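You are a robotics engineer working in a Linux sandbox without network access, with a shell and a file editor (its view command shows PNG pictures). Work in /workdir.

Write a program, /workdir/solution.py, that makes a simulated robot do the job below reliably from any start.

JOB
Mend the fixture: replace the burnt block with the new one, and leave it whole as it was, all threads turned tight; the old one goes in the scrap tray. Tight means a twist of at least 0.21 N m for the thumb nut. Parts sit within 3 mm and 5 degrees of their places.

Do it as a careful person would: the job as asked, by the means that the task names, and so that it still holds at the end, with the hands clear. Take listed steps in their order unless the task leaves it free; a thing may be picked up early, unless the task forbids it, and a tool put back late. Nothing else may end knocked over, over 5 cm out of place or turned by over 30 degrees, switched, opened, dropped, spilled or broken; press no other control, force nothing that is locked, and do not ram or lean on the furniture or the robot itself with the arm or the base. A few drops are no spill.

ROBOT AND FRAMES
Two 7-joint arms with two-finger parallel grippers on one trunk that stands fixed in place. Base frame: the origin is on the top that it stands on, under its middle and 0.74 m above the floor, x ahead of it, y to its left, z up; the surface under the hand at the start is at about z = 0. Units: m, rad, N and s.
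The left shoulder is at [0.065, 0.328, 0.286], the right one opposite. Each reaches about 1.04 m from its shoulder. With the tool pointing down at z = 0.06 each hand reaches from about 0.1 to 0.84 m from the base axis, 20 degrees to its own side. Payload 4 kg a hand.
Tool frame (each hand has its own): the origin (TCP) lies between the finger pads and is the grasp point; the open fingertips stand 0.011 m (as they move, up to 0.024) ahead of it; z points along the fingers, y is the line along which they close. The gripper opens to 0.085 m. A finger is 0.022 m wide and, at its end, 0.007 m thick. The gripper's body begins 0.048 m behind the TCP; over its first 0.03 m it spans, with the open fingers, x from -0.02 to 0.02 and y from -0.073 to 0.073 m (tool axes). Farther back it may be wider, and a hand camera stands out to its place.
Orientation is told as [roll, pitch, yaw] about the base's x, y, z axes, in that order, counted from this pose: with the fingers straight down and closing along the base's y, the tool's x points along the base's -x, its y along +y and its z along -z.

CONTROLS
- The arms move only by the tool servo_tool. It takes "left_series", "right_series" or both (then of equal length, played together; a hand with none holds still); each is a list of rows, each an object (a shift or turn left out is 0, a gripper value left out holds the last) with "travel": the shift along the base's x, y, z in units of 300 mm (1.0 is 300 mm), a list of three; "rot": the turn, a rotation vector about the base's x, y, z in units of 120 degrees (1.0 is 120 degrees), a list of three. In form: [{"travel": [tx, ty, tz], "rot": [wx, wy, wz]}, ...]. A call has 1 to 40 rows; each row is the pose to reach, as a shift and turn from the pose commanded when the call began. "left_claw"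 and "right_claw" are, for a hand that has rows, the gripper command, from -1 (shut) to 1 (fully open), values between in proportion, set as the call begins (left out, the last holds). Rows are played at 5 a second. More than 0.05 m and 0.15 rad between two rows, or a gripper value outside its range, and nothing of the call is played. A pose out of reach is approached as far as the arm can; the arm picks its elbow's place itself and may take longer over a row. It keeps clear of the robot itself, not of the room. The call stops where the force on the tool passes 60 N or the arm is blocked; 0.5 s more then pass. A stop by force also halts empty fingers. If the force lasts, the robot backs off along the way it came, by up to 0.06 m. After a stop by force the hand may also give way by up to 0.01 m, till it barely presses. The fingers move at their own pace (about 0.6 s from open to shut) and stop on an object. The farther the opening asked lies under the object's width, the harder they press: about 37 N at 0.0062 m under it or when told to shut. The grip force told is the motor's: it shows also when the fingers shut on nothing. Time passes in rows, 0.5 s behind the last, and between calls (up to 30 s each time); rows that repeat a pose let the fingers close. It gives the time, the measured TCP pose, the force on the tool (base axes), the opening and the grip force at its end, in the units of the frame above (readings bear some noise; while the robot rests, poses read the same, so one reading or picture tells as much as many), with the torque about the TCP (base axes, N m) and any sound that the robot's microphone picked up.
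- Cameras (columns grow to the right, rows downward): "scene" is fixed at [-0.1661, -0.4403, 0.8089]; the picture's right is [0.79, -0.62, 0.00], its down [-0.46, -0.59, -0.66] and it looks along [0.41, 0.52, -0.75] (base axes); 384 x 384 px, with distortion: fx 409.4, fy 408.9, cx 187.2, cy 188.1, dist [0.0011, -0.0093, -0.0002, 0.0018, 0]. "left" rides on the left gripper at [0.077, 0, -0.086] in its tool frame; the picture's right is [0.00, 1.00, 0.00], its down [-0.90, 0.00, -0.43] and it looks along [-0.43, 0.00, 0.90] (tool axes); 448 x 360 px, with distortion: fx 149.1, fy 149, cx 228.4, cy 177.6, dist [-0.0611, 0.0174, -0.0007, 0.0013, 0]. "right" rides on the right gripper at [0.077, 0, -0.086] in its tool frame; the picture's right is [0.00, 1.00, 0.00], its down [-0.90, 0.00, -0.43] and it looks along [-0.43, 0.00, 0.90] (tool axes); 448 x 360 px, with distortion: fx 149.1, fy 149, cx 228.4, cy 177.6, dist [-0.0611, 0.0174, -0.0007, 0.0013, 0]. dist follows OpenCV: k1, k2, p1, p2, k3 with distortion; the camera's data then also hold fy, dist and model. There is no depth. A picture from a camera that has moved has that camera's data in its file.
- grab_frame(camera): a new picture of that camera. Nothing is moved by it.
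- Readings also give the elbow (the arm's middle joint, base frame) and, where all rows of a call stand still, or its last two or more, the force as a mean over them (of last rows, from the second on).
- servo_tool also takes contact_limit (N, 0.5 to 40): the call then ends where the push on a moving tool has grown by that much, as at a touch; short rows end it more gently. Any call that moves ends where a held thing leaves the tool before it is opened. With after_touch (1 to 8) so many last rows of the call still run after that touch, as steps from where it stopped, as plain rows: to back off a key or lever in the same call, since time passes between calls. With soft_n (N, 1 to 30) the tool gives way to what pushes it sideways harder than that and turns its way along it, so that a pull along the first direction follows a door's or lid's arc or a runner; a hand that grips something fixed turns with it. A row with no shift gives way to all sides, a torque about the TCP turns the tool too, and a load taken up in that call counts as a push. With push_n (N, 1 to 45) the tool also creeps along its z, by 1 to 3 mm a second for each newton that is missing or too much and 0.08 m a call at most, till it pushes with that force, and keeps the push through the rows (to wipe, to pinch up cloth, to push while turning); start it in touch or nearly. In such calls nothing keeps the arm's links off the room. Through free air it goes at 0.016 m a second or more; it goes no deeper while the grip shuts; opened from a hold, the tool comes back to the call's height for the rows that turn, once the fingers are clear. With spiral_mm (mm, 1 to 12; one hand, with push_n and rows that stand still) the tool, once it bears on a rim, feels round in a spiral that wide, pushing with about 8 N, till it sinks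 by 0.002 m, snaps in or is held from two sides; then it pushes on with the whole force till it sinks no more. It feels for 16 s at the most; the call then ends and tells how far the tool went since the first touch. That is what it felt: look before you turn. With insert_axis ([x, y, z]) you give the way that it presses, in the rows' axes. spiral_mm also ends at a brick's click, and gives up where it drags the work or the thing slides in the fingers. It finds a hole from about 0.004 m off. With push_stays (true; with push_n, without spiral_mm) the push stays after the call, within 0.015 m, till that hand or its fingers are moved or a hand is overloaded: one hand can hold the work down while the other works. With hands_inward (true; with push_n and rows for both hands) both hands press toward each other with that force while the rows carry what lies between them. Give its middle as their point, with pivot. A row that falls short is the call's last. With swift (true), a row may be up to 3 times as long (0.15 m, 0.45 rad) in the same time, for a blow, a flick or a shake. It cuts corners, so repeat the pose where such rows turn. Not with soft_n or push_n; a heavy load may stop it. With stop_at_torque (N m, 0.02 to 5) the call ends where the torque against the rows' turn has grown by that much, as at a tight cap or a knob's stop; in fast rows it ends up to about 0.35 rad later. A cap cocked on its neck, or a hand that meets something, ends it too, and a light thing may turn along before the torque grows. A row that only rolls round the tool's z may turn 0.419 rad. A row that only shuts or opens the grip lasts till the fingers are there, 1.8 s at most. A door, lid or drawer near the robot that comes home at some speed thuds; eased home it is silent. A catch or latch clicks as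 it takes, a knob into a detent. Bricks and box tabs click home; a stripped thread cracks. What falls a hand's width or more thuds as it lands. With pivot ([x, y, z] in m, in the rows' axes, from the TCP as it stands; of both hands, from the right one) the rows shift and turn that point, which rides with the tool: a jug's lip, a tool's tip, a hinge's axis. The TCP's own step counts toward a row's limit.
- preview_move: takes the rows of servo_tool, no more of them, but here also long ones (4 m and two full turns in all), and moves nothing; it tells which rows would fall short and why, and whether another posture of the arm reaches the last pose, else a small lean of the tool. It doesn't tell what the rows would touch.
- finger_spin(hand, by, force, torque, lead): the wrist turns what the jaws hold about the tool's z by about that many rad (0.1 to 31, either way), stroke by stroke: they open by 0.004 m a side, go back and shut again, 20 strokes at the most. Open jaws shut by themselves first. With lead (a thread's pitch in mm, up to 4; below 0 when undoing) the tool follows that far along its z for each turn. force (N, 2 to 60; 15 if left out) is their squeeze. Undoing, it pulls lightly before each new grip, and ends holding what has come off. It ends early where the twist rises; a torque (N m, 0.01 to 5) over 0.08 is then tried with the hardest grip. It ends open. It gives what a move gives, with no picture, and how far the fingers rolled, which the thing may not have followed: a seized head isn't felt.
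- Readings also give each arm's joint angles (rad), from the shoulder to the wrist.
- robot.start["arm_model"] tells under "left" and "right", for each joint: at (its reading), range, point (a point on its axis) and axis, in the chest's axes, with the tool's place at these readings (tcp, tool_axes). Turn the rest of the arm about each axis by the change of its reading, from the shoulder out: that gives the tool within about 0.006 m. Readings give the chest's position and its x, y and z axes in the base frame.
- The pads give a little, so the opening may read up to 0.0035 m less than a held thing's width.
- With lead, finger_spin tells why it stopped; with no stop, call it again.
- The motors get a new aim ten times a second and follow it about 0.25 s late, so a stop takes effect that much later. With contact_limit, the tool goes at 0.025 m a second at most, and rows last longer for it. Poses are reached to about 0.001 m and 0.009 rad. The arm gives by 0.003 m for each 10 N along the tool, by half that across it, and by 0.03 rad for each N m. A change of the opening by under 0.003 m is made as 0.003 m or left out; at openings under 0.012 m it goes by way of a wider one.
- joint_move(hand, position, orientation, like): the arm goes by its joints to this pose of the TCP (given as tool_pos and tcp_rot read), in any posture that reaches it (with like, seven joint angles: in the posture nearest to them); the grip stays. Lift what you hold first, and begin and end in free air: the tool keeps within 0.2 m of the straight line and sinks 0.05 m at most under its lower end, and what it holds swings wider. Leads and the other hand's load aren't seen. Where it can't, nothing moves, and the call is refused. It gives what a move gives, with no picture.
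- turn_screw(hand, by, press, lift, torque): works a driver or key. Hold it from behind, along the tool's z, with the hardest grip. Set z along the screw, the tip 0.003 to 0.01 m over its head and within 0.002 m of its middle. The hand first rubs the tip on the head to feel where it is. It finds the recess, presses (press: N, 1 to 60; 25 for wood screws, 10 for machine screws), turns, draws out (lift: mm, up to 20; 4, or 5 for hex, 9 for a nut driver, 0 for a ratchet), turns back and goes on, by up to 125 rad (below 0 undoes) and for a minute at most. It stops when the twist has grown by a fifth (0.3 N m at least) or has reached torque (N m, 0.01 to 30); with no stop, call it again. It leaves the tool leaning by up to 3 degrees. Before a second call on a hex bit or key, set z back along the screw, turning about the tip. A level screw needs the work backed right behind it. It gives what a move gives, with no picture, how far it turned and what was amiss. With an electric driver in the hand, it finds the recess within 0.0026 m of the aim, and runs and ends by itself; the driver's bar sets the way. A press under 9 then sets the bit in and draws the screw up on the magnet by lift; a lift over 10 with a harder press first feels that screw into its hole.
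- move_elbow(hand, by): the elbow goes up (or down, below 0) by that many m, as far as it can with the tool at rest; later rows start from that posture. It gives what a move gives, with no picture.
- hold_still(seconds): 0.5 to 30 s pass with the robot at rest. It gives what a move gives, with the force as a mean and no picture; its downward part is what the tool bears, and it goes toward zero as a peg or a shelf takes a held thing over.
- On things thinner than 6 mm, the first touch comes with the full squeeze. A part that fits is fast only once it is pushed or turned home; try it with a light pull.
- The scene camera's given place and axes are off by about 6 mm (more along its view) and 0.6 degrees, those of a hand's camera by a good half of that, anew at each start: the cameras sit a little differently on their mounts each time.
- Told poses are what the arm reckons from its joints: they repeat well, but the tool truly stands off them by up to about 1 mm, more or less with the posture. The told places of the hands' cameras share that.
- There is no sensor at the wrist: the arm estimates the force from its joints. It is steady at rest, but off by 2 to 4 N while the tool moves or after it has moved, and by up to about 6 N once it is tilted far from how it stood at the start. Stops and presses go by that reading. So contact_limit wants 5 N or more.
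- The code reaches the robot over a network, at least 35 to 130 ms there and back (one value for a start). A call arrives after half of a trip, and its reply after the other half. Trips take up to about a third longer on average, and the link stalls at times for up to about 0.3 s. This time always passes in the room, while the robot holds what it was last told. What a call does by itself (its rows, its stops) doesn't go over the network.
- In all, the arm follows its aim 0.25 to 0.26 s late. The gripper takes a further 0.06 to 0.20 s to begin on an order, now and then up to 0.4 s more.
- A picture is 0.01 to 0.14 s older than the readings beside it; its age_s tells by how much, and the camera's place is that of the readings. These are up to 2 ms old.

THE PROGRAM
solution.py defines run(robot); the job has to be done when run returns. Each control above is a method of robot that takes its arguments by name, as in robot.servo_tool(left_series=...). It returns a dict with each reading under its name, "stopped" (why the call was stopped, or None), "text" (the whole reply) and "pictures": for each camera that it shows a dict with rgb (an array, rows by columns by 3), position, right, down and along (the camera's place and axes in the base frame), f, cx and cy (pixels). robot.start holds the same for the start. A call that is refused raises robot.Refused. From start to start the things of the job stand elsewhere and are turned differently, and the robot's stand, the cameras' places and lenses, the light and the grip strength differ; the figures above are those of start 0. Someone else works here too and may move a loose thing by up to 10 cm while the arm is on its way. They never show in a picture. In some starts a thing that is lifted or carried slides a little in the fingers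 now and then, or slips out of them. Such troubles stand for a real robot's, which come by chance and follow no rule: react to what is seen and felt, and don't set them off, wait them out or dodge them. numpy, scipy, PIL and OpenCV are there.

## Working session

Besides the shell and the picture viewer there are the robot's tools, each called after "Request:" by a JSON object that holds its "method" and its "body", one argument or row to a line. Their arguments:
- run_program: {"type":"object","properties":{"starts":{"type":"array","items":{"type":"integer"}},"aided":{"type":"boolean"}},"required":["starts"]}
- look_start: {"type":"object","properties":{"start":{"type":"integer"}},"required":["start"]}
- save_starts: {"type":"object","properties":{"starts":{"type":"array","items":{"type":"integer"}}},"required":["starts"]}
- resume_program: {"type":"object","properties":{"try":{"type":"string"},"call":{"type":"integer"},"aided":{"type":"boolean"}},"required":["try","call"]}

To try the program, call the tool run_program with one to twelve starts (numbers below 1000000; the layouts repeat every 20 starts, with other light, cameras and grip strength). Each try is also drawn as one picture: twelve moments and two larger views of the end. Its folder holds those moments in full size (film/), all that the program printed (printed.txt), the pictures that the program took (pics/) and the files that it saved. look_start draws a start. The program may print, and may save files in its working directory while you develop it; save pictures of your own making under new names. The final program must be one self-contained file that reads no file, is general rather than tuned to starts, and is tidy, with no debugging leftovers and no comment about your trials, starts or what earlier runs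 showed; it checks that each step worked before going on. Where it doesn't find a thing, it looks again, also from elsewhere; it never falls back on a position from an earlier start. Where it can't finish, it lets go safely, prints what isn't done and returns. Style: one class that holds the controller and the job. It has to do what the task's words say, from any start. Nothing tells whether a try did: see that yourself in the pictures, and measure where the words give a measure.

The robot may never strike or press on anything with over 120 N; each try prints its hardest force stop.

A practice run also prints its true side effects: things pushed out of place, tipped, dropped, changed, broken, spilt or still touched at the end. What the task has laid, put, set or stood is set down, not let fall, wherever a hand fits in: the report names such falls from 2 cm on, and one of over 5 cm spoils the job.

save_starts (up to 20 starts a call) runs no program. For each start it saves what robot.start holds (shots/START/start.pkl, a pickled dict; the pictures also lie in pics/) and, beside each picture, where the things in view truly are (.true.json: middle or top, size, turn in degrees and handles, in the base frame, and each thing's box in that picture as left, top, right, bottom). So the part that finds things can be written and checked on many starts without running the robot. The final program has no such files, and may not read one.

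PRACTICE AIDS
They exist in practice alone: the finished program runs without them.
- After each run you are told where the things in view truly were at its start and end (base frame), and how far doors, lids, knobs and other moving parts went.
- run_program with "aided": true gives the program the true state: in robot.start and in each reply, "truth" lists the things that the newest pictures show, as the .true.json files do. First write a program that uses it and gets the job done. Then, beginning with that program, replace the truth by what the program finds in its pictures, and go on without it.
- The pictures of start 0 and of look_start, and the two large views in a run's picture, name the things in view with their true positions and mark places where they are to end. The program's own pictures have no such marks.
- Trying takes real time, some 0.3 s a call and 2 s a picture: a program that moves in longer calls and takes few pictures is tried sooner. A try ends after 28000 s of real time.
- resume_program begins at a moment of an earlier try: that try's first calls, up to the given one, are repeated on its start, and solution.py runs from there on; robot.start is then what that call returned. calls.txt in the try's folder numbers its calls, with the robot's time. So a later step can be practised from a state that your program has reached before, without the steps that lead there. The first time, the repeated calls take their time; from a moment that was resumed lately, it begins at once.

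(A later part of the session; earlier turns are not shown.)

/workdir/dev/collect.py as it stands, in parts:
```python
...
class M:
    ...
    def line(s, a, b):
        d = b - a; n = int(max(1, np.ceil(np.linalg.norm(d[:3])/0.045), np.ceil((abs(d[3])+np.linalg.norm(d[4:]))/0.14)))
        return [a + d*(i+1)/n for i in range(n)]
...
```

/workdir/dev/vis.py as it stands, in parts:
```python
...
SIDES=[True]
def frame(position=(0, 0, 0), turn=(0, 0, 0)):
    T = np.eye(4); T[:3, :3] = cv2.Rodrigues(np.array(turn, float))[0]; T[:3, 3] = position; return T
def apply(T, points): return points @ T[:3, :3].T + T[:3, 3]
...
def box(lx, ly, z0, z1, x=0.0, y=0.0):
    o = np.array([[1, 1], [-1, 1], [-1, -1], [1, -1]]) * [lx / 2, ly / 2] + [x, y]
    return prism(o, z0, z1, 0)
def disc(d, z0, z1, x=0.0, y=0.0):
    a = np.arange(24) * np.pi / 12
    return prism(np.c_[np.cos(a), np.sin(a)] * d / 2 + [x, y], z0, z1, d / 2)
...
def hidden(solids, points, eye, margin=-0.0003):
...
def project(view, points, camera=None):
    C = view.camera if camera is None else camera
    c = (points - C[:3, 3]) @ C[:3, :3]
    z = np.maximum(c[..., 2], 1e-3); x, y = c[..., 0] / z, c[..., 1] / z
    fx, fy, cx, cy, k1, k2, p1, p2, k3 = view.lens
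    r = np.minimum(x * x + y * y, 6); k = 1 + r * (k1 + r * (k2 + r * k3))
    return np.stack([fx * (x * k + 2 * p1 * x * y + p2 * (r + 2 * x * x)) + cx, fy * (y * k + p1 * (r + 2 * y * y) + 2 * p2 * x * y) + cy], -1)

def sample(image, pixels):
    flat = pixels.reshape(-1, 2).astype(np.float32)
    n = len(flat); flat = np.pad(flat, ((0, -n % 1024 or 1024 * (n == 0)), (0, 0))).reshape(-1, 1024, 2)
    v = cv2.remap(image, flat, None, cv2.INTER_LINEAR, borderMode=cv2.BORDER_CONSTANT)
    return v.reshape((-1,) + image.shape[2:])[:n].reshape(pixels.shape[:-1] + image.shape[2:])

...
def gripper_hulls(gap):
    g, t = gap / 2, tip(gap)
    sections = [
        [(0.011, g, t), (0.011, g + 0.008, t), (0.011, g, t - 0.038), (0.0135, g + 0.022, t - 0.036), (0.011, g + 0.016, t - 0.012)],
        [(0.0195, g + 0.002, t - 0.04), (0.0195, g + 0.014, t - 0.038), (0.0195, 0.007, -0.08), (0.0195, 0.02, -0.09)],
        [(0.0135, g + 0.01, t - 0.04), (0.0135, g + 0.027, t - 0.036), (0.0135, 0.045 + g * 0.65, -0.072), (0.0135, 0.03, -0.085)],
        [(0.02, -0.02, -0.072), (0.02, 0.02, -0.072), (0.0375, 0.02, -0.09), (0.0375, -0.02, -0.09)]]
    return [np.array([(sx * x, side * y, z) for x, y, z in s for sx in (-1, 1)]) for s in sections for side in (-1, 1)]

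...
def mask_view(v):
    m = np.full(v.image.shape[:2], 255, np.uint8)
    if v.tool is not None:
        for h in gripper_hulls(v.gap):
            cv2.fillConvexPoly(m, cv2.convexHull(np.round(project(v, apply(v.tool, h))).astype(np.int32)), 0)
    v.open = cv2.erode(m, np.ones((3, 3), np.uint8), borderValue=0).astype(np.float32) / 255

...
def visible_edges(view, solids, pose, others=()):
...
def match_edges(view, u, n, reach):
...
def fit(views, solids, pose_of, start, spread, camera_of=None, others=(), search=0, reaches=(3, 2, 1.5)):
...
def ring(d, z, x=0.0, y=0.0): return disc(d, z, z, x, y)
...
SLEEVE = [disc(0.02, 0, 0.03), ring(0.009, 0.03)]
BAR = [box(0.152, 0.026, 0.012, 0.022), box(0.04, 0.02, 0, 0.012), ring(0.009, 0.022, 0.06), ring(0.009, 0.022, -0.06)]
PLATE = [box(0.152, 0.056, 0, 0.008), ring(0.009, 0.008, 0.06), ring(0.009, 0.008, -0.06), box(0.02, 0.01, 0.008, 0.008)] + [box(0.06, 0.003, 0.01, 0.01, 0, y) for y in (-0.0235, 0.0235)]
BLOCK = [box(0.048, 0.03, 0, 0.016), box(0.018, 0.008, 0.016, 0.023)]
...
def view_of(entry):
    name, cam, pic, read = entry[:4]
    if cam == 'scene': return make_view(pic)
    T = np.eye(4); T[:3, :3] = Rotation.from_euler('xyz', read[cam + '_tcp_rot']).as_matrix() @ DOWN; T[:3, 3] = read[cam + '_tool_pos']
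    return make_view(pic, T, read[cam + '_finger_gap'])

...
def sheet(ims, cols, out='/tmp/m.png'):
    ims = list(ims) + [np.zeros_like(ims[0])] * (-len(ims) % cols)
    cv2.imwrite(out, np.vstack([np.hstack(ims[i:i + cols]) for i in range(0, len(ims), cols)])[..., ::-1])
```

View /tmp/m.png

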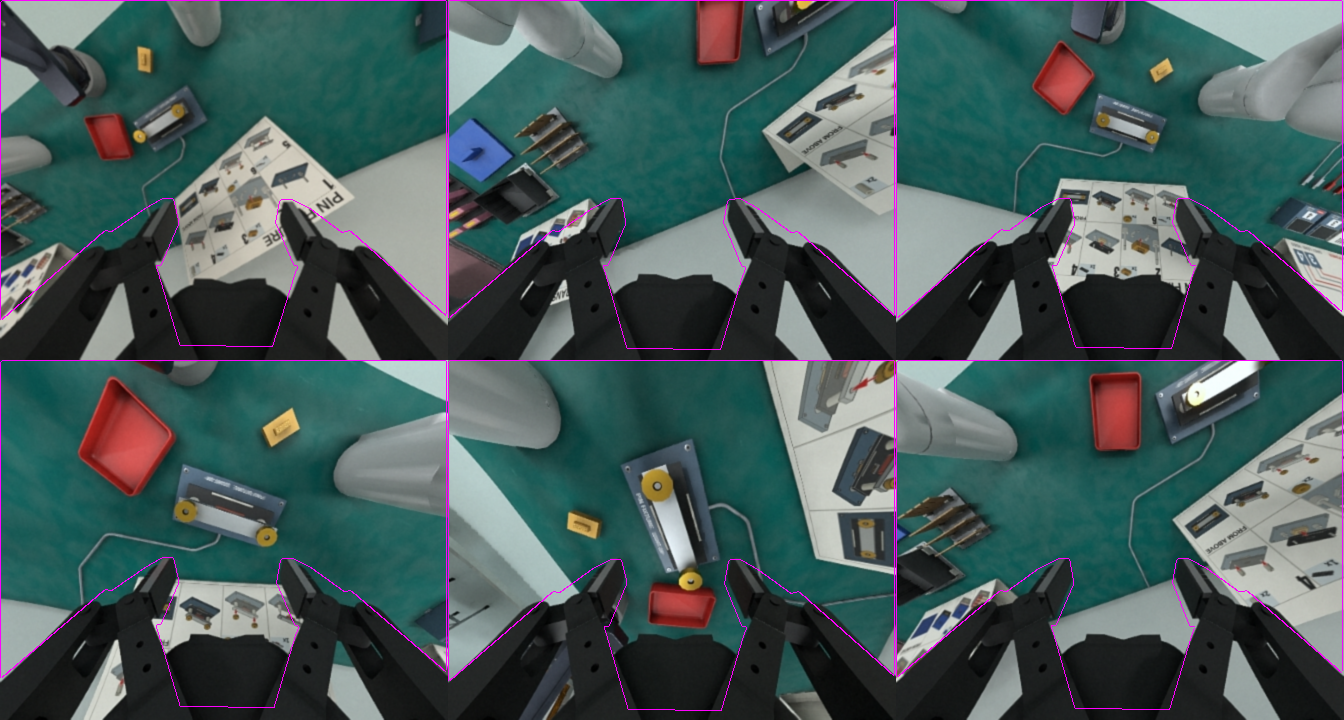

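```bash
cd /workdir; cat dev/base.py; ls runs; cat > dev/t_m.py <<'E'
import sys,pickle; sys.path.insert(0,'dev')
from vis import *
L=pickle.load(open('runs/006_start0/log.pkl','rb'))
L7=pickle.load(open('runs/007_start0/log.pkl','rb'))
ims=[]
for l in [L[i] for i in (1,9,12,14,17,19,27,29,30,35,36)]+[L7[i] for i in (7,9,21,33,36)]:
    im=l[1]['rgb'][70:250,134:314]; im=cv2.resize(im,None,fx=2,fy=2,interpolation=cv2.INTER_CUBIC).copy()
    cv2.putText(im,l[0],(5,15),0,0.5,(255,255,0),1); ims.append(im)
sheet(ims,4)
E
python dev/t_m.py
```

```text
import time, pickle
import numpy as np
from scipy.spatial.transform import Rotation as Rot

DOWN = np.diag([-1.0, 1.0, -1.0])

def rot_of(yaw, pitch=0.0, roll=0.0):
    return Rot.from_euler('z', yaw).as_matrix() @ Rot.from_euler('y', pitch).as_matrix() @ Rot.from_euler('x', roll).as_matrix() @ DOWN

class Arm:
    def __init__(self, robot, hand):
        self.robot, self.hand = robot, hand
        self.last = robot.start
        self.sync()
        self.log = []
    def pose(self):
        r = self.last
        return np.array(r[self.hand + '_tool_pos']), Rot.from_euler('xyz', r[self.hand + '_tcp_rot']).as_matrix() @ DOWN
    def sync(self):
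        self.p, self.R = self.pose()
    def note(self, tag):
        r = self.last; h = self.hand
        print(f"{tag:18s} t={r['time']:.1f} p={r[h+'_tool_pos']} cmd={np.round(self.p,4).tolist()} r={r[h+'_tcp_rot']} F={r[h+'_contact_force']} T={r[h+'_ft_torque']} gap={r[h+'_finger_gap']} f={r[h+'_finger_force']} q={r[h+'_joint angles']} stop={r['stopped']} pics={list(r.get('pictures',{}))}")
    def move(self, p=None, R=None, gap=None, step=0.045, rstep=0.14, hold=0, tag='move', **kw):
        p = self.p if p is None else np.array(p, float)
        R = self.R if R is None else R
        while True:
            d = p - self.p
            w = Rot.from_matrix(R @ self.R.T).as_rotvec()
            n = max(1, int(np.ceil(max(np.linalg.norm(d) / step, np.linalg.norm(w) / rstep))))
            m = min(n, 40 - hold)
            fr = [(i + 1) / n for i in range(m)] + [m / n] * hold
            rows = [{'travel': (d * f / 0.3).tolist(), 'rot': (w * f / np.radians(120)).tolist()} for f in fr]
            a = {self.hand + '_series': rows}
            if gap is not None:
                a[self.hand + '_claw'] = float(np.clip(gap / 0.085 * 2 - 1, -1, 1))
            t0 = time.time()
            self.last = self.robot.servo_tool(**a, **kw)
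            self.p = self.p + d * fr[-1]
            self.R = Rot.from_rotvec(w * fr[-1]).as_matrix() @ self.R
            self.note(tag + f' {time.time()-t0:.1f}s')
            extra = [l for l in self.last['text'].split('\n') if not l.startswith(('left_', 'right_', 'chest', 'time')) and 'allow a turn' not in l]
            if extra: print('    ', extra)
            if self.last['stopped'] or 'out of reach' in self.last['text']:
                print('   SHORT/STOP')
                self.sync()
                return self.last
            if m == n:
                return self.last
    def snap(self, name):
        t0 = time.time()
        r = self.robot.grab_frame(camera=self.hand)
        pic = r['pictures'][self.hand]
        self.log.append((name, pic, {k: v for k, v in self.last.items() if k not in ('pictures',)}, r.get('truth')))
        return pic
    def save(self):
        pickle.dump(self.log, open('log.pkl', 'wb'))
    def spin(self, **kw):
        t0 = time.time()
        self.last = self.robot.finger_spin(hand=self.hand, **kw)
        self.note(f'spin {time.time()-t0:.1f}s')
        print('   ', kw, [l for l in self.last['text'].split('\n') if not l.startswith(('left_', 'right_', 'chest', 'time'))], [k for k in self.last if not k.startswith(('left_', 'right_', 'chest', 'time'))])
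        self.sync()
    def truth(self, name='', only=''):
        self.snap(name)
        for t in self.log[-1][3]:
            if only in t['name'] and 'centre' in t and 'leaf' not in t['name'] and 'tray' not in t['name']: print('      ', t['name'], t['centre'], t['yaw'], t['tilt'])
    def roll(self, ang, dz=0.0, gap=None, pre=0, hold=0, rstep=0.41, tag='roll', **kw):
        n = max(1, int(np.ceil(abs(ang) / rstep)))
        fr = [0] * pre + [(i + 1) / n for i in range(n)] + [1] * hold
        ax = -self.R[:, 2]
        rows = [{'travel': [0, 0, dz * f / 0.3], 'rot': (ax * ang * f / np.radians(120)).tolist()} for f in fr]
        a = {self.hand + '_series': rows}
        if gap is not None:
            a[self.hand + '_claw'] = float(np.clip(gap / 0.085 * 2 - 1, -1, 1))
        t0 = time.time()
        self.last = self.robot.servo_tool(**a, **kw)
        self.p = self.p + [0, 0, dz]
        self.R = Rot.from_rotvec(ax * ang).as_matrix() @ self.R
        self.note(tag + f' {time.time()-t0:.1f}s')
        extra = [l for l in self.last['text'].split('\n') if not l.startswith(('left_', 'right_', 'chest', 'time')) and 'allow a turn' not in l]
        if extra: print('    ', extra)
        if self.last['stopped']: self.sync()

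def tip(g):
    L = 0.0572
    return 0.024 - (L - np.sqrt(L * L - (g / 2 - 0.005) ** 2))

def settle(A, p, R=None, n=3):
    p = np.array(p, float)
    A.move(p, R, hold=1, tag='to')
    for i in range(n):
        e = p - A.pose()[0]
        if np.abs(e).max() < 0.00025: break
        A.move(A.p + e, hold=1, tag='trim')

def spiral(A, r0, r1, n=24, turns=2):
    a = np.linspace(0, 1, n + 1)[1:]
    pts = [[(r0 + (r1 - r0) * t) * np.cos(2 * np.pi * turns * t), (r0 + (r1 - r0) * t) * np.sin(2 * np.pi * turns * t), 0] for t in a] + [[0, 0, 0]]
    A.last = A.robot.servo_tool(**{A.hand + '_series': [{'travel': (np.array(q) / 0.3).tolist()} for q in pts]})
    A.note(f'spiral {r1}')

def sink(A, z):
    A.move([A.p[0], A.p[1], z - 0.0022], step=0.004, tag='sink')
    for r0, r1 in ((0.0003, 0.0013), (0.0013, 0.0024), (0.0024, 0.0035)):
        if A.pose()[0][2] < z - 0.0011: return True
        spiral(A, r0, r1)
    return A.pose()[0][2] < z - 0.0011
002_start0
003_start0
004_start0
005_start0
006_start0
007_start0
008_start0
009_start0
010_start0
011_start0
012_start0
013_start0
013_start20
014_start0
014_start1
014_start12
014_start15
015_start0
016_start0
016_start1
016_start11
016_start12
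016_start15
016_start17
016_start19
016_start2
016_start3
016_start5
016_start7
016_start9
```

View /tmp/m.png

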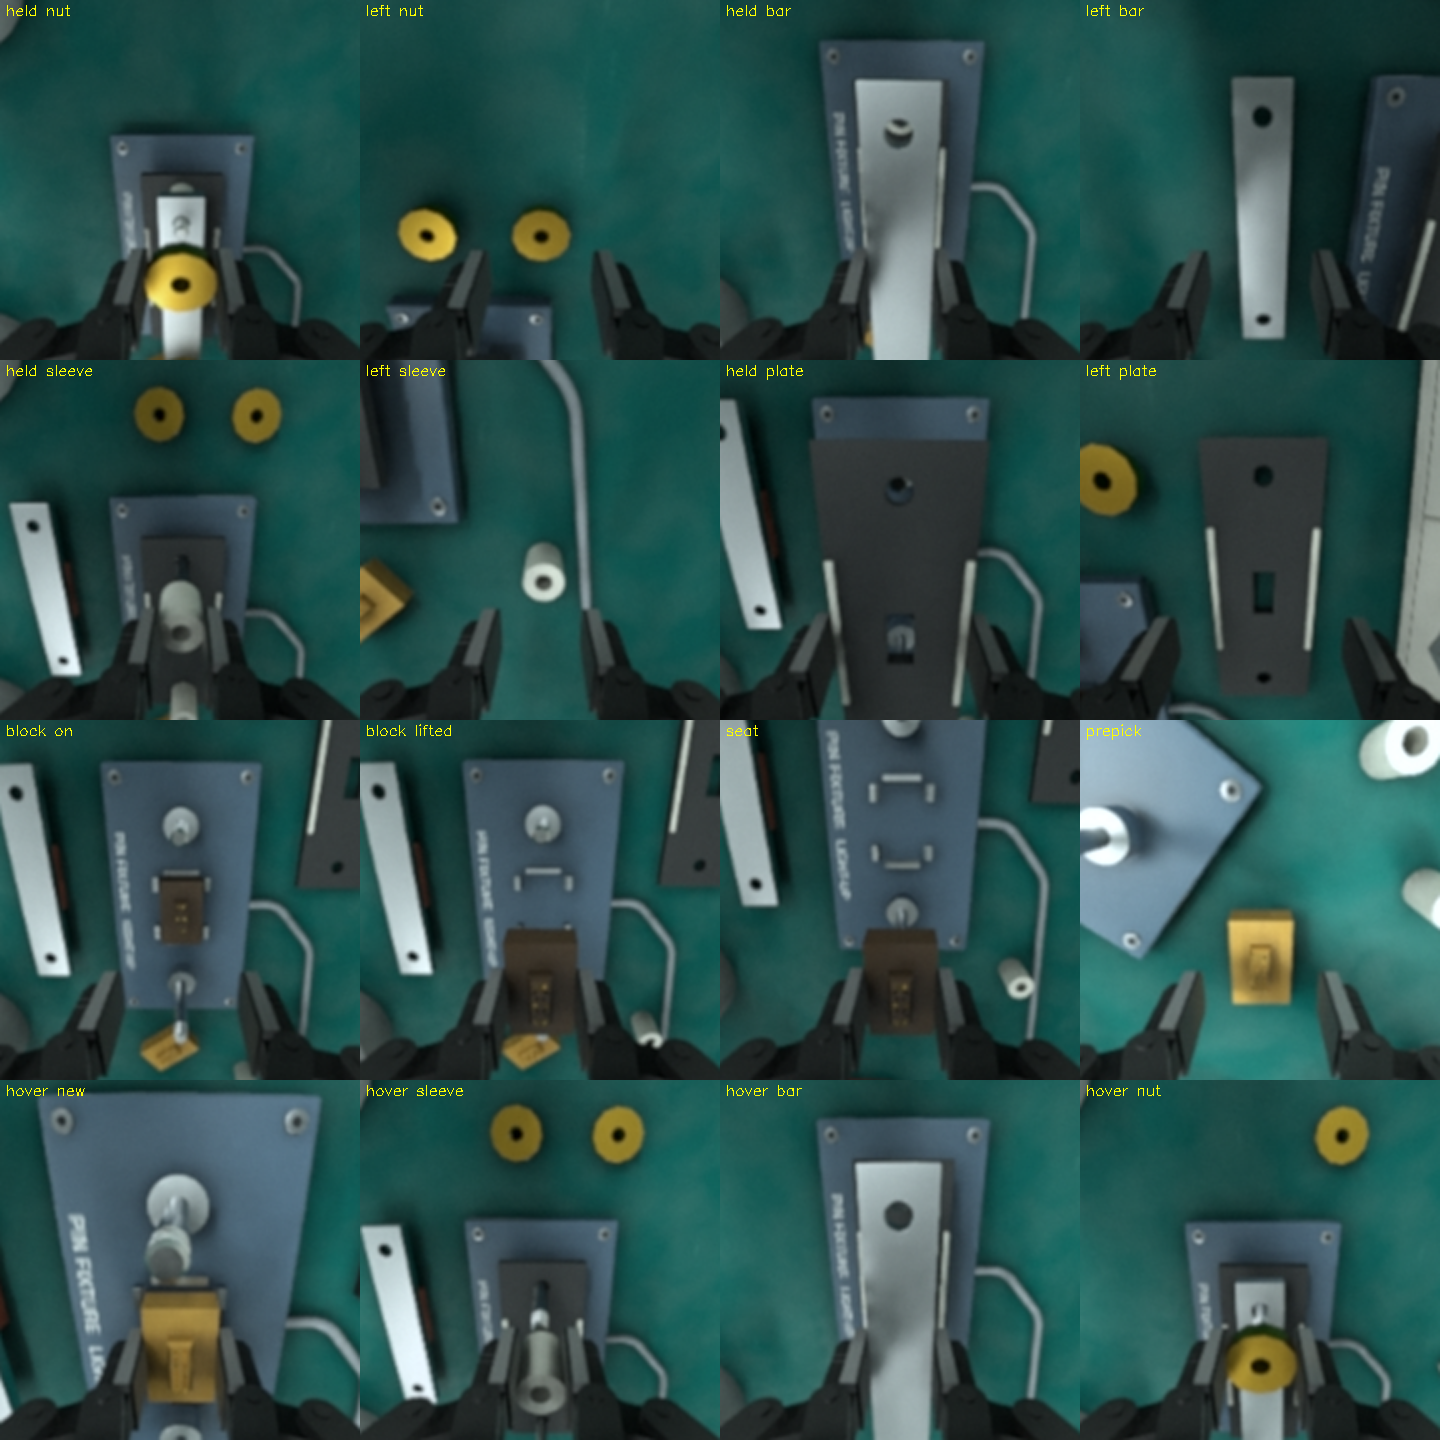

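```bash
cd /workdir; sed -i 's/\[(0.02, -0.02, -0.072), (0.02, 0.02, -0.072), (0.0375, 0.02, -0.09), (0.0375, -0.02, -0.09)\]/[(0.02, -0.022, -0.05), (0.02, 0.022, -0.05), (0.0375, 0.04, -0.088), (0.0375, -0.04, -0.088)]/' dev/vis.py
cat > dev/t_model.py <<'E'
import sys,pickle,time; sys.path.insert(0,'dev')
from vis import *
import vis
np.set_printoptions(precision=2,suppress=True,linewidth=200)
vis.SIDES[0]=False
W=[box(.195,.104,0,.012),box(.152,.056,0.028,.036),box(.152,.026,0.066,.076)]+[disc(.0295,0.076,.091,x) for x in(-0.06,0.06)]+[ring(0.008,0.091,x) for x in (-0.06,0.06)]
pose=lambda x: frame([x[0],x[1],0],[0,0,x[2]])
cam=lambda x,v: v.told@frame(x[3:6],x[6:9])
def rect(V,T,z,res=0.00025,L=(0.11,0.06)):
    X,Y=np.meshgrid(np.arange(-L[0],L[0]+1e-9,res),np.arange(-L[1],L[1]+1e-9,res))
    P=apply(T,np.stack([X,Y,X*0+z],-1)); out=[]
    for v in V:
        u=project(v,P); im=sample(v.image,u); im[sample(v.open,u)<0.99]=np.nan; out.append(im)
    return out
acc=[];M=[]
for s in [0,1,2,3,5,7,9,11,12,15,19]:
    L=pickle.load(open(f'runs/016_start{s}/log.pkl','rb'))
    c=np.array([t for t in sum([l[4] for l in L],[]) if t['name']=='bridge bar'][0]['centre'])
    V=[view_of(l) for l in L[3:10]]
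    x,sc,f=fit(V,W,pose,np.r_[c[:2],-np.pi/2,np.zeros(6)],[0.01,0.01,0.1]+[0.004]*3+[0.007]*3,cam,search=9,reaches=(3,3,2,1.5,1.5))
    T=pose(x)
    # joint refinement with free sizes
    for it in range(2):
        rows=[]
        for v in V:
            v.camera=cam(x,v)
            for k,S in enumerate(W):
                p,u,n=visible_edges(v,[S],pose(x),[([w for w in W if w is not S and w.z[1]>S.z[1]],pose(x))])
                if len(p)<4: continue
                off,w=match_edges(v,u,n,1.5); rows.append((v,k,p,u+off[:,None]*n,n,w))
        def err(y):
            e=[]
            for v,k,p,u,n,w in rows:
                c0=np.r_[W[k].outline.mean(0),0]
                g=[y[9:11],y[11:13],y[13:15],y[[15,15]],y[[15,15]],y[[16,16]],y[[16,16]]][k]
                size=np.ptp(W[k].outline,axis=0)
                q=(p-c0)*np.r_[1+g/size,1]+c0
                e.append(((project(v,apply(pose(y),q),cam(y,v))-u)*n).sum(1)*np.sqrt(w))
            return np.concatenate(e)
        r=least_squares(err,np.r_[x[:9],np.zeros(8)],loss='cauchy',f_scale=0.4,x_scale=0.001); x=r.x
    print(s,'err',(x[:2]-c[:2])*1000,'mount',x[3:6]*1000,np.degrees(x[6:9]),'size',x[9:]*1000); M.append(np.r_[(x[:2]-c[:2])*1000,x[3:6]*1000,np.degrees(x[6:9]),x[9:]*1000])
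    for v in V: v.camera=cam(x,v)
    acc+=rect(V[1:6],pose(x),0.012)
print(np.mean(M,0)); print(np.std(M,0))
im=np.nan_to_num(np.nanmedian(np.array(acc),0)); im=np.clip(im*1.5,0,255).astype(np.uint8).copy()
for i in range(0,im.shape[1],40): cv2.line(im,(i,0),(i,8),(255,255,0))
for i in range(0,im.shape[0],40): cv2.line(im,(0,i),(8,i),(255,255,0))
sheet([im],1)
E
python dev/t_model.py 2>&1 | grep -v Warn
```

```text
0 err [-1.24 -0.46] mount [ 4.27 -0.07 -1.38] [ 0.04 -0.21  0.87] size [-0.2  -0.99 -0.47 -0.01  0.49  0.71  0.59  0.74]
1 err [-0.02  0.36] mount [0.69 2.83 3.33] [-0.05 -0.62  0.59] size [-0.16 -1.   -0.22 -0.5  -0.26  0.18  0.29  0.64]
2 err [0.78 0.76] mount [ 2.24 -2.36  1.96] [ 0.22 -0.71  0.99] size [-0.31 -1.05 -0.66  0.18  0.49  0.99  0.65  0.36]
3 err [0.53 0.15] mount [0.3  3.73 1.25] [ 0.13 -0.09 -0.25] size [-0.69 -1.38 -0.06 -0.33 -0.21  0.01  0.29  0.74]
5 err [1.09 0.63] mount [ 1.3  -2.8  -0.66] [-0.15 -0.28  0.67] size [-0.42 -1.12 -0.18 -0.64 -0.11  0.07  0.19  0.69]
7 err [ 0.78 -0.42] mount [-0.57 -0.6  -5.16] [ 0.42 -0.19  0.32] size [-0.7  -1.32 -0.34 -0.52 -0.28  0.06  0.12  0.61]
9 err [-0.33  1.65] mount [1.15 0.11 2.83] [-0.22  0.41 -0.68] size [-0.59 -1.45 -0.89 -0.44 -0.16  0.3   0.56  0.45]
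11 err [-0.92  0.08] mount [-4.14  0.02 -0.27] [-0.34  0.34  0.01] size [-0.35 -0.73 -0.66 -0.45 -0.63  0.51  0.4   0.72]
12 err [1.49 0.53] mount [ 2.87  4.08 -5.75] [ 0.04 -0.04  0.42] size [-0.18 -1.08 -0.29 -0.44  0.21  0.39  0.35  0.84]
15 err [-0.71  0.43] mount [-1.01  1.1   0.63] [ 0.2  -0.03  0.18] size [-0.46 -1.13 -0.53 -0.08 -0.07  0.42  0.35  0.71]
19 err [0.28 1.12] mount [ 2.87 -2.25  2.18] [ 0.22 -0.28  0.16] size [-0.07 -1.21  0.12 -0.48  0.12 -0.06  0.25  0.74]
[ 0.16  0.44  0.91  0.34 -0.09  0.05 -0.15  0.3  -0.37 -1.13 -0.38 -0.34 -0.04  0.32  0.37  0.66]
[0.84 0.59 2.19 2.28 2.89 0.21 0.32 0.47 0.21 0.19 0.28 0.24 0.32 0.31 0.16 0.13]
```

View /tmp/m.png

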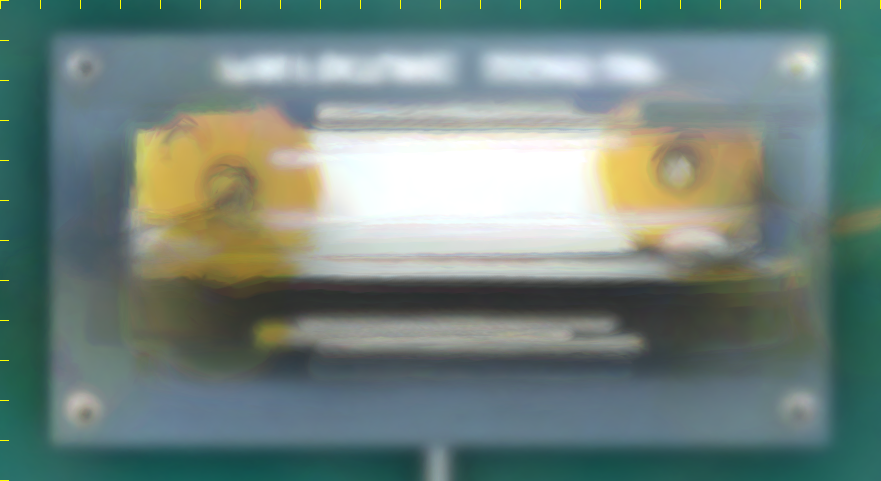

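```bash
cd /workdir; cat > dev/t_model2.py <<'E'
import sys,pickle,time; sys.path.insert(0,'dev')
from vis import *
import vis
np.set_printoptions(precision=4,suppress=True,linewidth=200)
MOUNT=frame(np.array([4.27,-0.07,-1.38])/1000,np.radians([0.04,-0.21,0.87]))
L=pickle.load(open('runs/006_start0/log.pkl','rb')); L7=pickle.load(open('runs/007_start0/log.pkl','rb'))
def view(l):
    v=view_of((l[0],'right',l[1],l[2])); v.camera=v.told@MOUNT; mask_view(v); v.image=l[1]['rgb'].astype(np.float32); return v
def rect(v,T,z,Lx,Ly,res=0.0002):
    X,Y=np.meshgrid(np.arange(-Lx,Lx+1e-9,res),np.arange(-Ly,Ly+1e-9,res))
    u=project(v,apply(T,np.stack([X,Y,X*0+z],-1))).astype(np.float32)
    im=np.clip(cv2.remap(v.image,u,None,cv2.INTER_CUBIC)*1.4,0,255).astype(np.uint8)
    for i in range(0,im.shape[1],25): cv2.line(im,(i,0),(i,10 if i%50==0 else 5),(255,255,0))
    for i in range(0,im.shape[0],25): cv2.line(im,(0,i),(10 if i%50==0 else 5,i),(255,255,0))
    return im
def part(l,name,model,zc):
    v=view(l); t=min([t for t in l[3] if t['name']==name],key=lambda t:np.linalg.norm(np.array(t['centre'][:2])-v.tool[:2,3]))
    z=t['foot_top_z'][0]
    pose=lambda x: frame([x[0],x[1],z],[0,0,x[2]])
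    x,sc,_=fit([v],model,pose,[*t['centre'][:2],np.radians(t['yaw'])],[0.003,0.003,0.05],search=3)
    print(name,t['centre'],t['size'],t['yaw'],x,round(sc,2)); return v,pose(x)
vis.SIDES[0]=False
ims=[]
v,T=part(L[29],'nest plate',PLATE[:1],0); ims.append(rect(v,T,0.008,0.09,0.035))
v,T=part(L[14],'bridge bar',BAR[:1],0); ims.append(rect(v,T,0.022,0.09,0.02))
v=view(L[19]); t=[t for t in L[19][3] if t['name']=='bridge bar']; print(t)
v,T=part(L[17],'bridge bar',BAR[:1],0); ims.append(rect(v,T,0.0,0.09,0.025))
v,T=part(L7[7],'new block',BLOCK[:1],0); a=[rect(v,T,0.016,0.03,0.025),rect(v,T,0.023,0.03,0.025)]
v,T=part(L[19],'white sleeve',SLEEVE,0); a.append(rect(v,T,0.03,0.03,0.025)); ims.append(np.hstack(a)[:,:901])
v=view(L[36]); F=frame([0.205-0.0012,0.13-0.0005,0],[0,0,-np.pi/2]); ims.append(rect(v,F,0.014,0.09,0.03))
cv2.imwrite('/tmp/m.png',np.vstack(ims)[...,::-1])
E
python dev/t_model2.py 2>&1 | grep -v Warn
```

```text
nest plate [0.321, 0.22, 0.005] [0.152, 0.056, 0.01] -90.0 [ 0.3197  0.2208 -1.5866] 0.74
bridge bar [0.1, 0.15, 0.011] [0.152, 0.026, 0.022] -90.0 [ 0.0988  0.1503 -1.5882] 0.94
[{'name': 'bridge bar', 'centre': [0.1, 0.15, 0.011], 'size': [0.152, 0.026, 0.022], 'yaw': -90.0, 'tilt': 0, 'foot_top_z': [0.0, 0.022]}]
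bridge bar [0.1, 0.15, 0.011] [0.152, 0.026, 0.022] -90.0 [ 0.0978  0.1512 -1.5917] 0.61
new block [0.192, -0.017, 0.013] [0.048, 0.03, 0.025] 38.0 [ 0.1916 -0.0173  0.6467] 0.92
white sleeve [0.301, 0.007, 0.015] [0.02, 0.02, 0.03] -94.0 [ 0.2996  0.0071 -1.6442] 0.87
```

View /tmp/m.png

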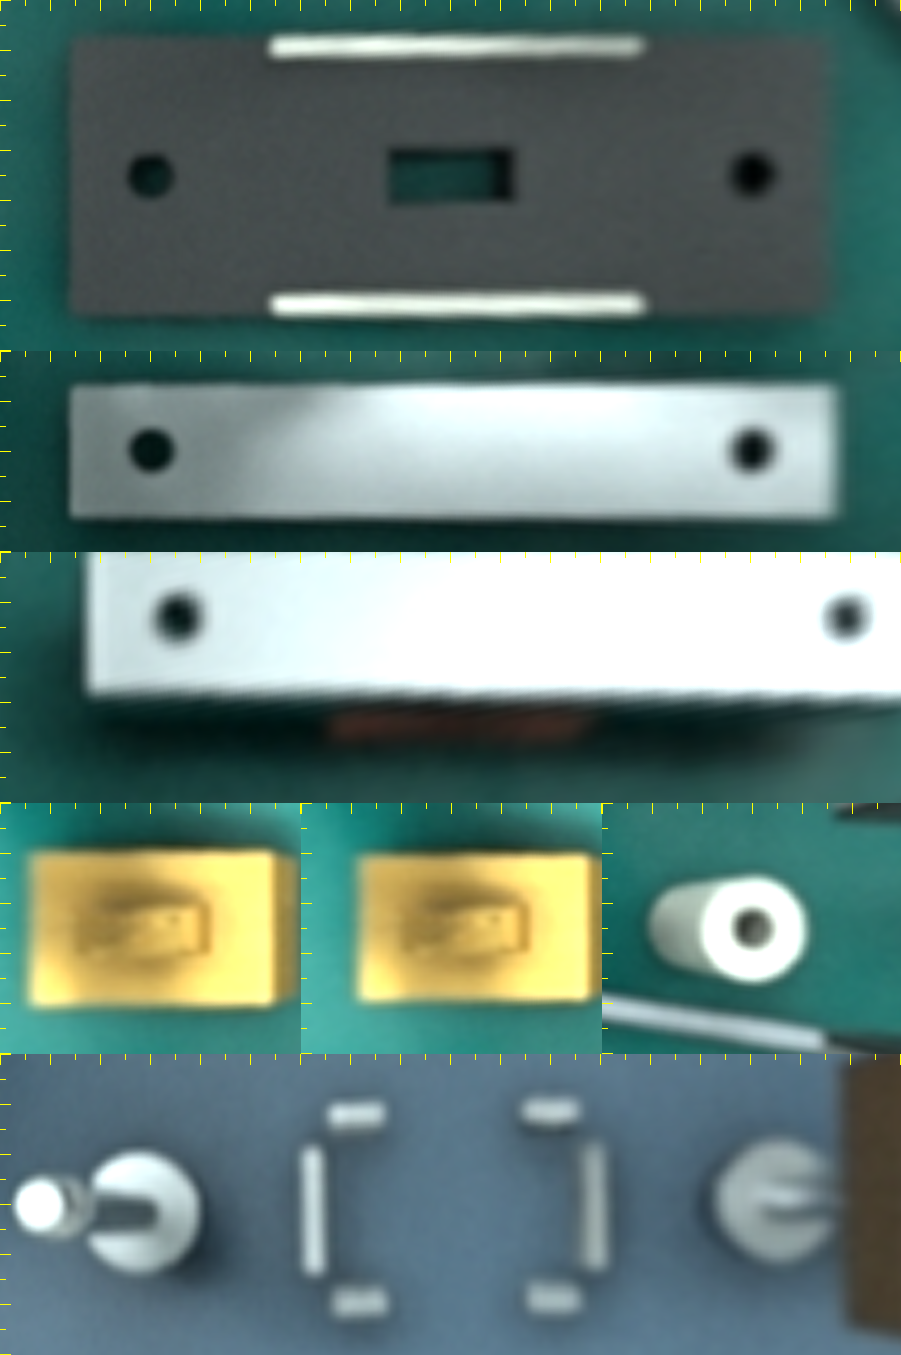

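```bash
cd /workdir; grep -h -A1 "^spin" runs/0{03,04,05,06,08,09,10,11,12}_start0/printed.txt | cut -c1-330 | sed 's/q=\[.*//' | head -40; tail -5 runs/012_start0/calls.txt | cut -c1-200
```

```text
spin 2.4s          t=8.0 p=[0.206, 0.1891, 0.1216] cmd=[0.205, 0.19, 0.1015] r=[0.002, 0.002, 0.002] F=[-0.4, -0.2, 1.2] T=[0.02, 0.15, -0.06] gap=0.0 f=29.2 
    {'by': -3.14, 'lead': -2.0, 'torque': 0.6, 'force': 30} ['fingers rolled: 0.0', 'strokes: 0', 'stopped: the jaws are shut, and hold nothing'] ['stopped', 'text', 'fingers rolled', 'strokes', 'truth', 'pictures']
--
spin 2.1s          t=10.2 p=[0.206, 0.1891, 0.1216] cmd=[0.206, 0.1891, 0.1216] r=[0.002, 0.002, 0.002] F=[-0.5, -0.5, 1.1] T=[0.07, 0.15, -0.04] gap=0.0 f=29.6 
    {'by': -3.14, 'lead': -2.0, 'torque': 0.6, 'force': 30} ['fingers rolled: 0.0', 'strokes: 0', 'stopped: the jaws are shut, and hold nothing'] ['stopped', 'text', 'fingers rolled', 'strokes', 'truth', 'pictures']
--
spin 2.2s          t=12.3 p=[0.206, 0.1891, 0.1216] cmd=[0.206, 0.1891, 0.1216] r=[0.002, 0.002, 0.002] F=[-0.5, -0.4, 1.2] T=[0.06, 0.15, -0.04] gap=0.0 f=29.3 
    {'by': -3.14, 'lead': -2.0, 'torque': 0.6, 'force': 30} ['fingers rolled: 0.0', 'strokes: 0', 'stopped: the jaws are shut, and hold nothing'] ['stopped', 'text', 'fingers rolled', 'strokes', 'truth', 'pictures']
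--
spin 2.2s          t=14.5 p=[0.206, 0.1891, 0.1216] cmd=[0.206, 0.1891, 0.1216] r=[0.002, 0.002, 0.002] F=[-0.6, -0.6, 1.1] T=[0.08, 0.14, -0.05] gap=0.0 f=30.1 
    {'by': -3.14, 'lead': -2.0, 'torque': 0.6, 'force': 30} ['fingers rolled: 0.0', 'strokes: 0', 'stopped: the jaws are shut, and hold nothing'] ['stopped', 'text', 'fingers rolled', 'strokes', 'truth', 'pictures']
--
spin 2.1s          t=16.6 p=[0.206, 0.1891, 0.1216] cmd=[0.206, 0.1891, 0.1216] r=[0.002, 0.002, 0.002] F=[-0.6, -0.6, 1.2] T=[0.08, 0.14, -0.04] gap=0.0 f=29.5 
    {'by': -3.14, 'lead': -2.0, 'torque': 0.6, 'force': 30} ['fingers rolled: 0.0', 'strokes: 0', 'stopped: the jaws are shut, and hold nothing'] ['stopped', 'text', 'fingers rolled', 'strokes', 'truth', 'pictures']
--
spin 2.1s          t=18.8 p=[0.206, 0.1891, 0.1216] cmd=[0.206, 0.1891, 0.1216] r=[0.002, 0.002, 0.002] F=[-0.5, -0.3, 1.0] T=[0.03, 0.15, -0.04] gap=0.0 f=29.5 
    {'by': -3.14, 'lead': -2.0, 'torque': 0.6, 'force': 30} ['fingers rolled: 0.0', 'strokes: 0', 'stopped: the jaws are shut, and hold nothing'] ['stopped', 'text', 'fingers rolled', 'strokes', 'truth', 'pictures']
--
spin 34.8s         t=32.8 p=[0.2053, 0.1898, 0.1022] cmd=[0.205, 0.19, 0.1015] r=[0.003, -0.002, 1.572] F=[-1.0, -1.3, 0.5] T=[0.35, -0.1, 0.05] gap=0.0449 f=0.1 
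    {'by': -3.14, 'lead': -2.0, 'torque': 0.6, 'force': 30} ['fingers rolled: -3.142', 'strokes: 2'] ['stopped', 'text', 'fingers rolled', 'strokes', 'truth', 'pictures']
--
spin 31.0s         t=54.0 p=[0.2051, 0.1897, 0.103] cmd=[0.2053, 0.1898, 0.1022] r=[0.003, 0.0, 1.572] F=[0.4, -1.8, -0.3] T=[0.27, -0.03, -0.03] gap=0.0449 f=0.1 
    {'by': -3.14, 'lead': -2.0, 'torque': 0.6, 'force': 30} ['fingers rolled: -3.142', 'strokes: 2'] ['stopped', 'text', 'fingers rolled', 'strokes', 'truth', 'pictures']
--
spin 31.3s         t=75.4 p=[0.2051, 0.1893, 0.1032] cmd=[0.2051, 0.1897, 0.103] r=[0.002, 0.004, 1.572] F=[-0.1, -0.6, -0.8] T=[0.33, -0.09, 0.05] gap=0.0449 f=0.0 
    {'by': -3.14, 'lead': -2.0, 'torque': 0.6, 'force': 30} ['fingers rolled: -3.142', 'strokes: 2'] ['stopped', 'text', 'fingers rolled', 'strokes', 'truth', 'pictures']
--
spin 31.9s         t=96.7 p=[0.205, 0.1902, 0.1038] cmd=[0.2051, 0.1893, 0.1032] r=[0.002, 0.0, 1.568] F=[-0.1, -1.3, 0.8] T=[0.22, -0.03, 0.0] gap=0.0449 f=0.0 
    {'by': -3.14, 'lead': -2.0, 'torque': 0.6, 'force': 30} ['fingers rolled: -3.142', 'strokes: 2'] ['stopped', 'text', 'fingers rolled', 'strokes', 'truth', 'pictures']
--
spin 25.6s         t=117.9 p=[0.2052, 0.1898, 0.1045] cmd=[0.205, 0.1902, 0.1038] r=[0.0, 0.001, 1.568] F=[0.3, -1.8, 0.5] T=[0.33, 0.02, 0.07] gap=0.0449 f=0.1 
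    {'by': -3.14, 'lead': -2.0, 'torque': 0.6, 'force': 30} ['fingers rolled: -3.142', 'strokes: 2'] ['stopped', 'text', 'fingers rolled', 'strokes', 'truth', 'pictures']
--
spin 23.4s         t=139.1 p=[0.2053, 0.1899, 0.1055] cmd=[0.2052, 0.1898, 0.1045] r=[0.0, -0.002, 1.569] F=[0.7, -2.1, -0.5] T=[0.34, 0.05, -0.08] gap=0.0449 f=0.1 
    {'by': -3.14, 'lead': -2.0, 'torque': 0.6, 'force': 30} ['fingers rolled: -3.142', 'strokes: 2'] ['stopped', 'text', 'fingers rolled', 'strokes', 'truth', 'pictures']
--
spin 1.7s          t=700.3 p=[0.202, 0.1898, 0.1118] cmd=[0.2022, 0.1891, 0.1105] r=[-0.017, 0.005, -2.754] F=[-1.6, -1.3, -0.4] T=[0.17, -0.24, -0.07] gap=0.0 f=29.6 
    {'by': 1.5, 'lead': 1.25, 'torque': 0.35} ['fingers rolled: 0.0', 'strokes: 0', 'stopped: the grip shut on nothing'] ['stopped', 'text', 'fingers rolled', 'strokes', 'truth', 'pictures']
360 643.0 s servo_tool
361 645.5 s servo_tool
362 646.5 s servo_tool
363 648.6 s servo_tool
364 648.7 s grab_frame
```

```bash
cd /workdir; grep -h -A1 "^spin" runs/013_start*/printed.txt runs/015_start0/printed.txt | cut -c1-400 | sed 's/q=\[.*stop=/stop=/' | head -8; python - <<'E'
import pickle,numpy as np
for s in (0,3,7,12,17):
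    d=pickle.load(open(f'shots/{s}/start.pkl','rb'))
    m=d['arm_model']['right']
    print(s,d['chest position'],[ (k if k!='joints' else [np.round(j['point'],3).tolist() for j in m[k][:2]]) for k in m] if isinstance(m,dict) else m[:2], d['pictures']['right']['right'])
E
cat > dev/t_col.py <<'E'
import sys,pickle,time; sys.path.insert(0,'dev')
from vis import *
import vis
np.set_printoptions(precision=2,suppress=True,linewidth=200)
vis.SIDES[0]=False
W=[box(.1946,.103,0,.012),box(.152,.056,0.028,.036),box(.152,.026,0.066,.076)]+[disc(.03,0.076,.091,x) for x in(-0.06,0.06)]+[ring(0.0087,0.091,x) for x in (-0.06,0.06)]
pose=lambda x: frame([x[0],x[1],0],[0,0,x[2]])
cam=lambda x,v: v.told@frame(x[3:6],x[6:9])
P={'base':[(x,y,0.012) for x in (-0.07,-0.05,0,0.05,0.07) for y in (0.04,0.046)]+[(x,y,0.012) for x in (-0.09,0.09) for y in (-.02,0,.02)],'plate':[(x,y,0.036) for x in (-0.07,-0.05,0.05,0.07) for y in (-0.021,0.021)],'bar':[(x,0,0.076) for x in (-0.03,-0.015,0,0.015,0.03)],'mat':[(x,y,0) for x in (-0.115,0.115) for y in (-.04,0,.04)]}
for s in [0,1,2,3,5,7,9,11,12,15,19]:
    L=pickle.load(open(f'runs/016_start{s}/log.pkl','rb'))
    c=np.array([t for t in sum([l[4] for l in L],[]) if t['name']=='bridge bar'][0]['centre'])
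    V=[view_of(l) for l in L[4:9]]
    x,sc,f=fit(V,W,pose,np.r_[c[:2],-np.pi/2,np.zeros(6)],[0.01,0.01,0.1]+[0.004]*3+[0.007]*3,cam,search=9,reaches=(3,3,2,1.5,1.5))
    out=f'{s:2d} {sc:.2f}'
    for k,p in P.items():
        p=np.array(p,float); C=[]
        for v in V:
            u=project(v,apply(pose(x),p)); ok=~hidden(W,p+[0,0,0.001],apply(np.linalg.inv(pose(x)),v.camera[:3,3]),0.0005)&(sample(v.open,u)>0.99)
            C+=list(sample(v.image,u)[ok])
        C=np.array(C); l=np.log(C+8); br=l[:,2]-l[:,0]
        out+=f' | {k} R {np.percentile(C[:,0],[10,90]).round().astype(int)} B/R {np.percentile(br,[10,90])}'
    print(out)
E
python dev/t_col.py
```

```text
spin 19.2s         t=215.6 p=[0.2046, 0.0704, 0.1007] cmd=[0.2051, 0.0702, 0.1011] r=[-0.002, -0.007, 2.391] F=[1.6, -1.3, -0.8] T=[0.29, 0.12, 0.04] gap=0.0416 f=0.0 stop=the twist at the wrist rose to the torque asked for pics=[]
    {'by': 12, 'lead': 1.25, 'torque': 0.3} ['fingers rolled: 2.688', 'strokes: 3', 'stopped: the twist at the wrist rose to the torque asked for'] ['stopped', 'text', 'fingers rolled', 'strokes', 'truth', 'pictures']
--
spin 12.1s         t=227.0 p=[0.2045, 0.0704, 0.1004] cmd=[0.2046, 0.0704, 0.1007] r=[0.0, -0.007, 2.285] F=[0.2, -1.8, -0.1] T=[0.4, -0.03, -0.03] gap=0.0416 f=0.1 stop=the twist at the wrist rose to the torque asked for pics=[]
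    {'by': 12, 'lead': 1.25, 'torque': 0.3} ['fingers rolled: 0.017', 'strokes: 2', 'stopped: the twist at the wrist rose to the torque asked for'] ['stopped', 'text', 'fingers rolled', 'strokes', 'truth', 'pictures']
--
spin 12.3s         t=238.5 p=[0.2043, 0.0706, 0.1002] cmd=[0.2045, 0.0704, 0.1004] r=[0.0, -0.007, 2.238] F=[0.9, -0.7, 0.2] T=[0.21, -0.01, 0.0] gap=0.0416 f=0.0 stop=the twist at the wrist rose to the torque asked for pics=[]
    {'by': 12, 'lead': 1.25, 'torque': 0.45} ['fingers rolled: 0.017', 'strokes: 2', 'stopped: the twist at the wrist rose to the torque asked for'] ['stopped', 'text', 'fingers rolled', 'strokes', 'truth', 'pictures']
0 [0.0002, 0.0, 0.2859] ['at', 'range', 'point', 'axis', 'slides', 'tcp', 'tool_axes'] [-2.0e-04  1.0e+00 -1.1e-03]
3 [-0.0002, -0.0001, 0.2858] ['at', 'range', 'point', 'axis', 'slides', 'tcp', 'tool_axes'] [-0.0017  1.      0.0011]
7 [-0.0, -0.0002, 0.2857] ['at', 'range', 'point', 'axis', 'slides', 'tcp', 'tool_axes'] [ 0.0012  1.     -0.0011]
12 [-0.0001, -0.0001, 0.2858] ['at', 'range', 'point', 'axis', 'slides', 'tcp', 'tool_axes'] [2.5e-03 1.0e+00 9.0e-04]
17 [-0.0001, 0.0001, 0.2857] ['at', 'range', 'point', 'axis', 'slides', 'tcp', 'tool_axes'] [-1.1e-03  1.0e+00 -1.0e-04]
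 0 0.80 | base R [48 72] B/R [0.3  0.39] | plate R [29 51] B/R [0.08 0.11] | bar R [130 230] B/R [0.07 0.1 ] | mat R [19 32] B/R [0.67 0.89]
 1 0.88 | base R [55 72] B/R [0.22 0.35] | plate R [32 52] B/R [0.01 0.07] | bar R [136 232] B/R [0.04 0.06] | mat R [22 41] B/R [0.5  0.84]
 2 0.78 | base R [44 63] B/R [0.24 0.35] | plate R [23 49] B/R [0.02 0.05] | bar R [127 215] B/R [0.02 0.05] | mat R [18 31] B/R [0.6  0.81]
 3 0.89 | base R [55 87] B/R [0.24 0.36] | plate R [31 66] B/R [0.03 0.07] | bar R [152 247] B/R [0.03 0.07] | mat R [23 33] B/R [0.61 0.82]
 5 0.89 | base R [48 78] B/R [0.2  0.31] | plate R [30 62] B/R [-0.02  0.02] | bar R [154 234] B/R [-0.03  0.01] | mat R [18 40] B/R [0.55 0.88]
 7 0.90 | base R [ 67 102] B/R [0.2  0.32] | plate R [35 68] B/R [-0.02  0.02] | bar R [170 254] B/R [-0.    0.02] | mat R [27 42] B/R [0.6  0.85]
 9 0.84 | base R [ 56 106] B/R [-0.04  0.15] | plate R [28 65] B/R [-0.24 -0.14] | bar R [152 254] B/R [-0.18 -0.14] | mat R [22 38] B/R [0.33 0.63]
11 0.86 | base R [44 65] B/R [0.21 0.33] | plate R [25 58] B/R [-0.03  0.04] | bar R [128 215] B/R [0.01 0.03] | mat R [11 33] B/R [0.6 1.1]
12 0.87 | base R [48 77] B/R [0.43 0.52] | plate R [26 62] B/R [0.2  0.25] | bar R [135 240] B/R [0.06 0.22] | mat R [13 37] B/R [0.69 1.19]
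15 0.85 | base R [57 83] B/R [0.17 0.29] | plate R [33 60] B/R [-0.03 -0.  ] | bar R [141 248] B/R [-0.03 -0.  ] | mat R [25 35] B/R [0.52 0.77]
19 0.89 | base R [53 82] B/R [0.33 0.43] | plate R [29 62] B/R [0.11 0.14] | bar R [148 254] B/R [0.   0.13] | mat R [23 34] B/R [0.69 0.94]
```

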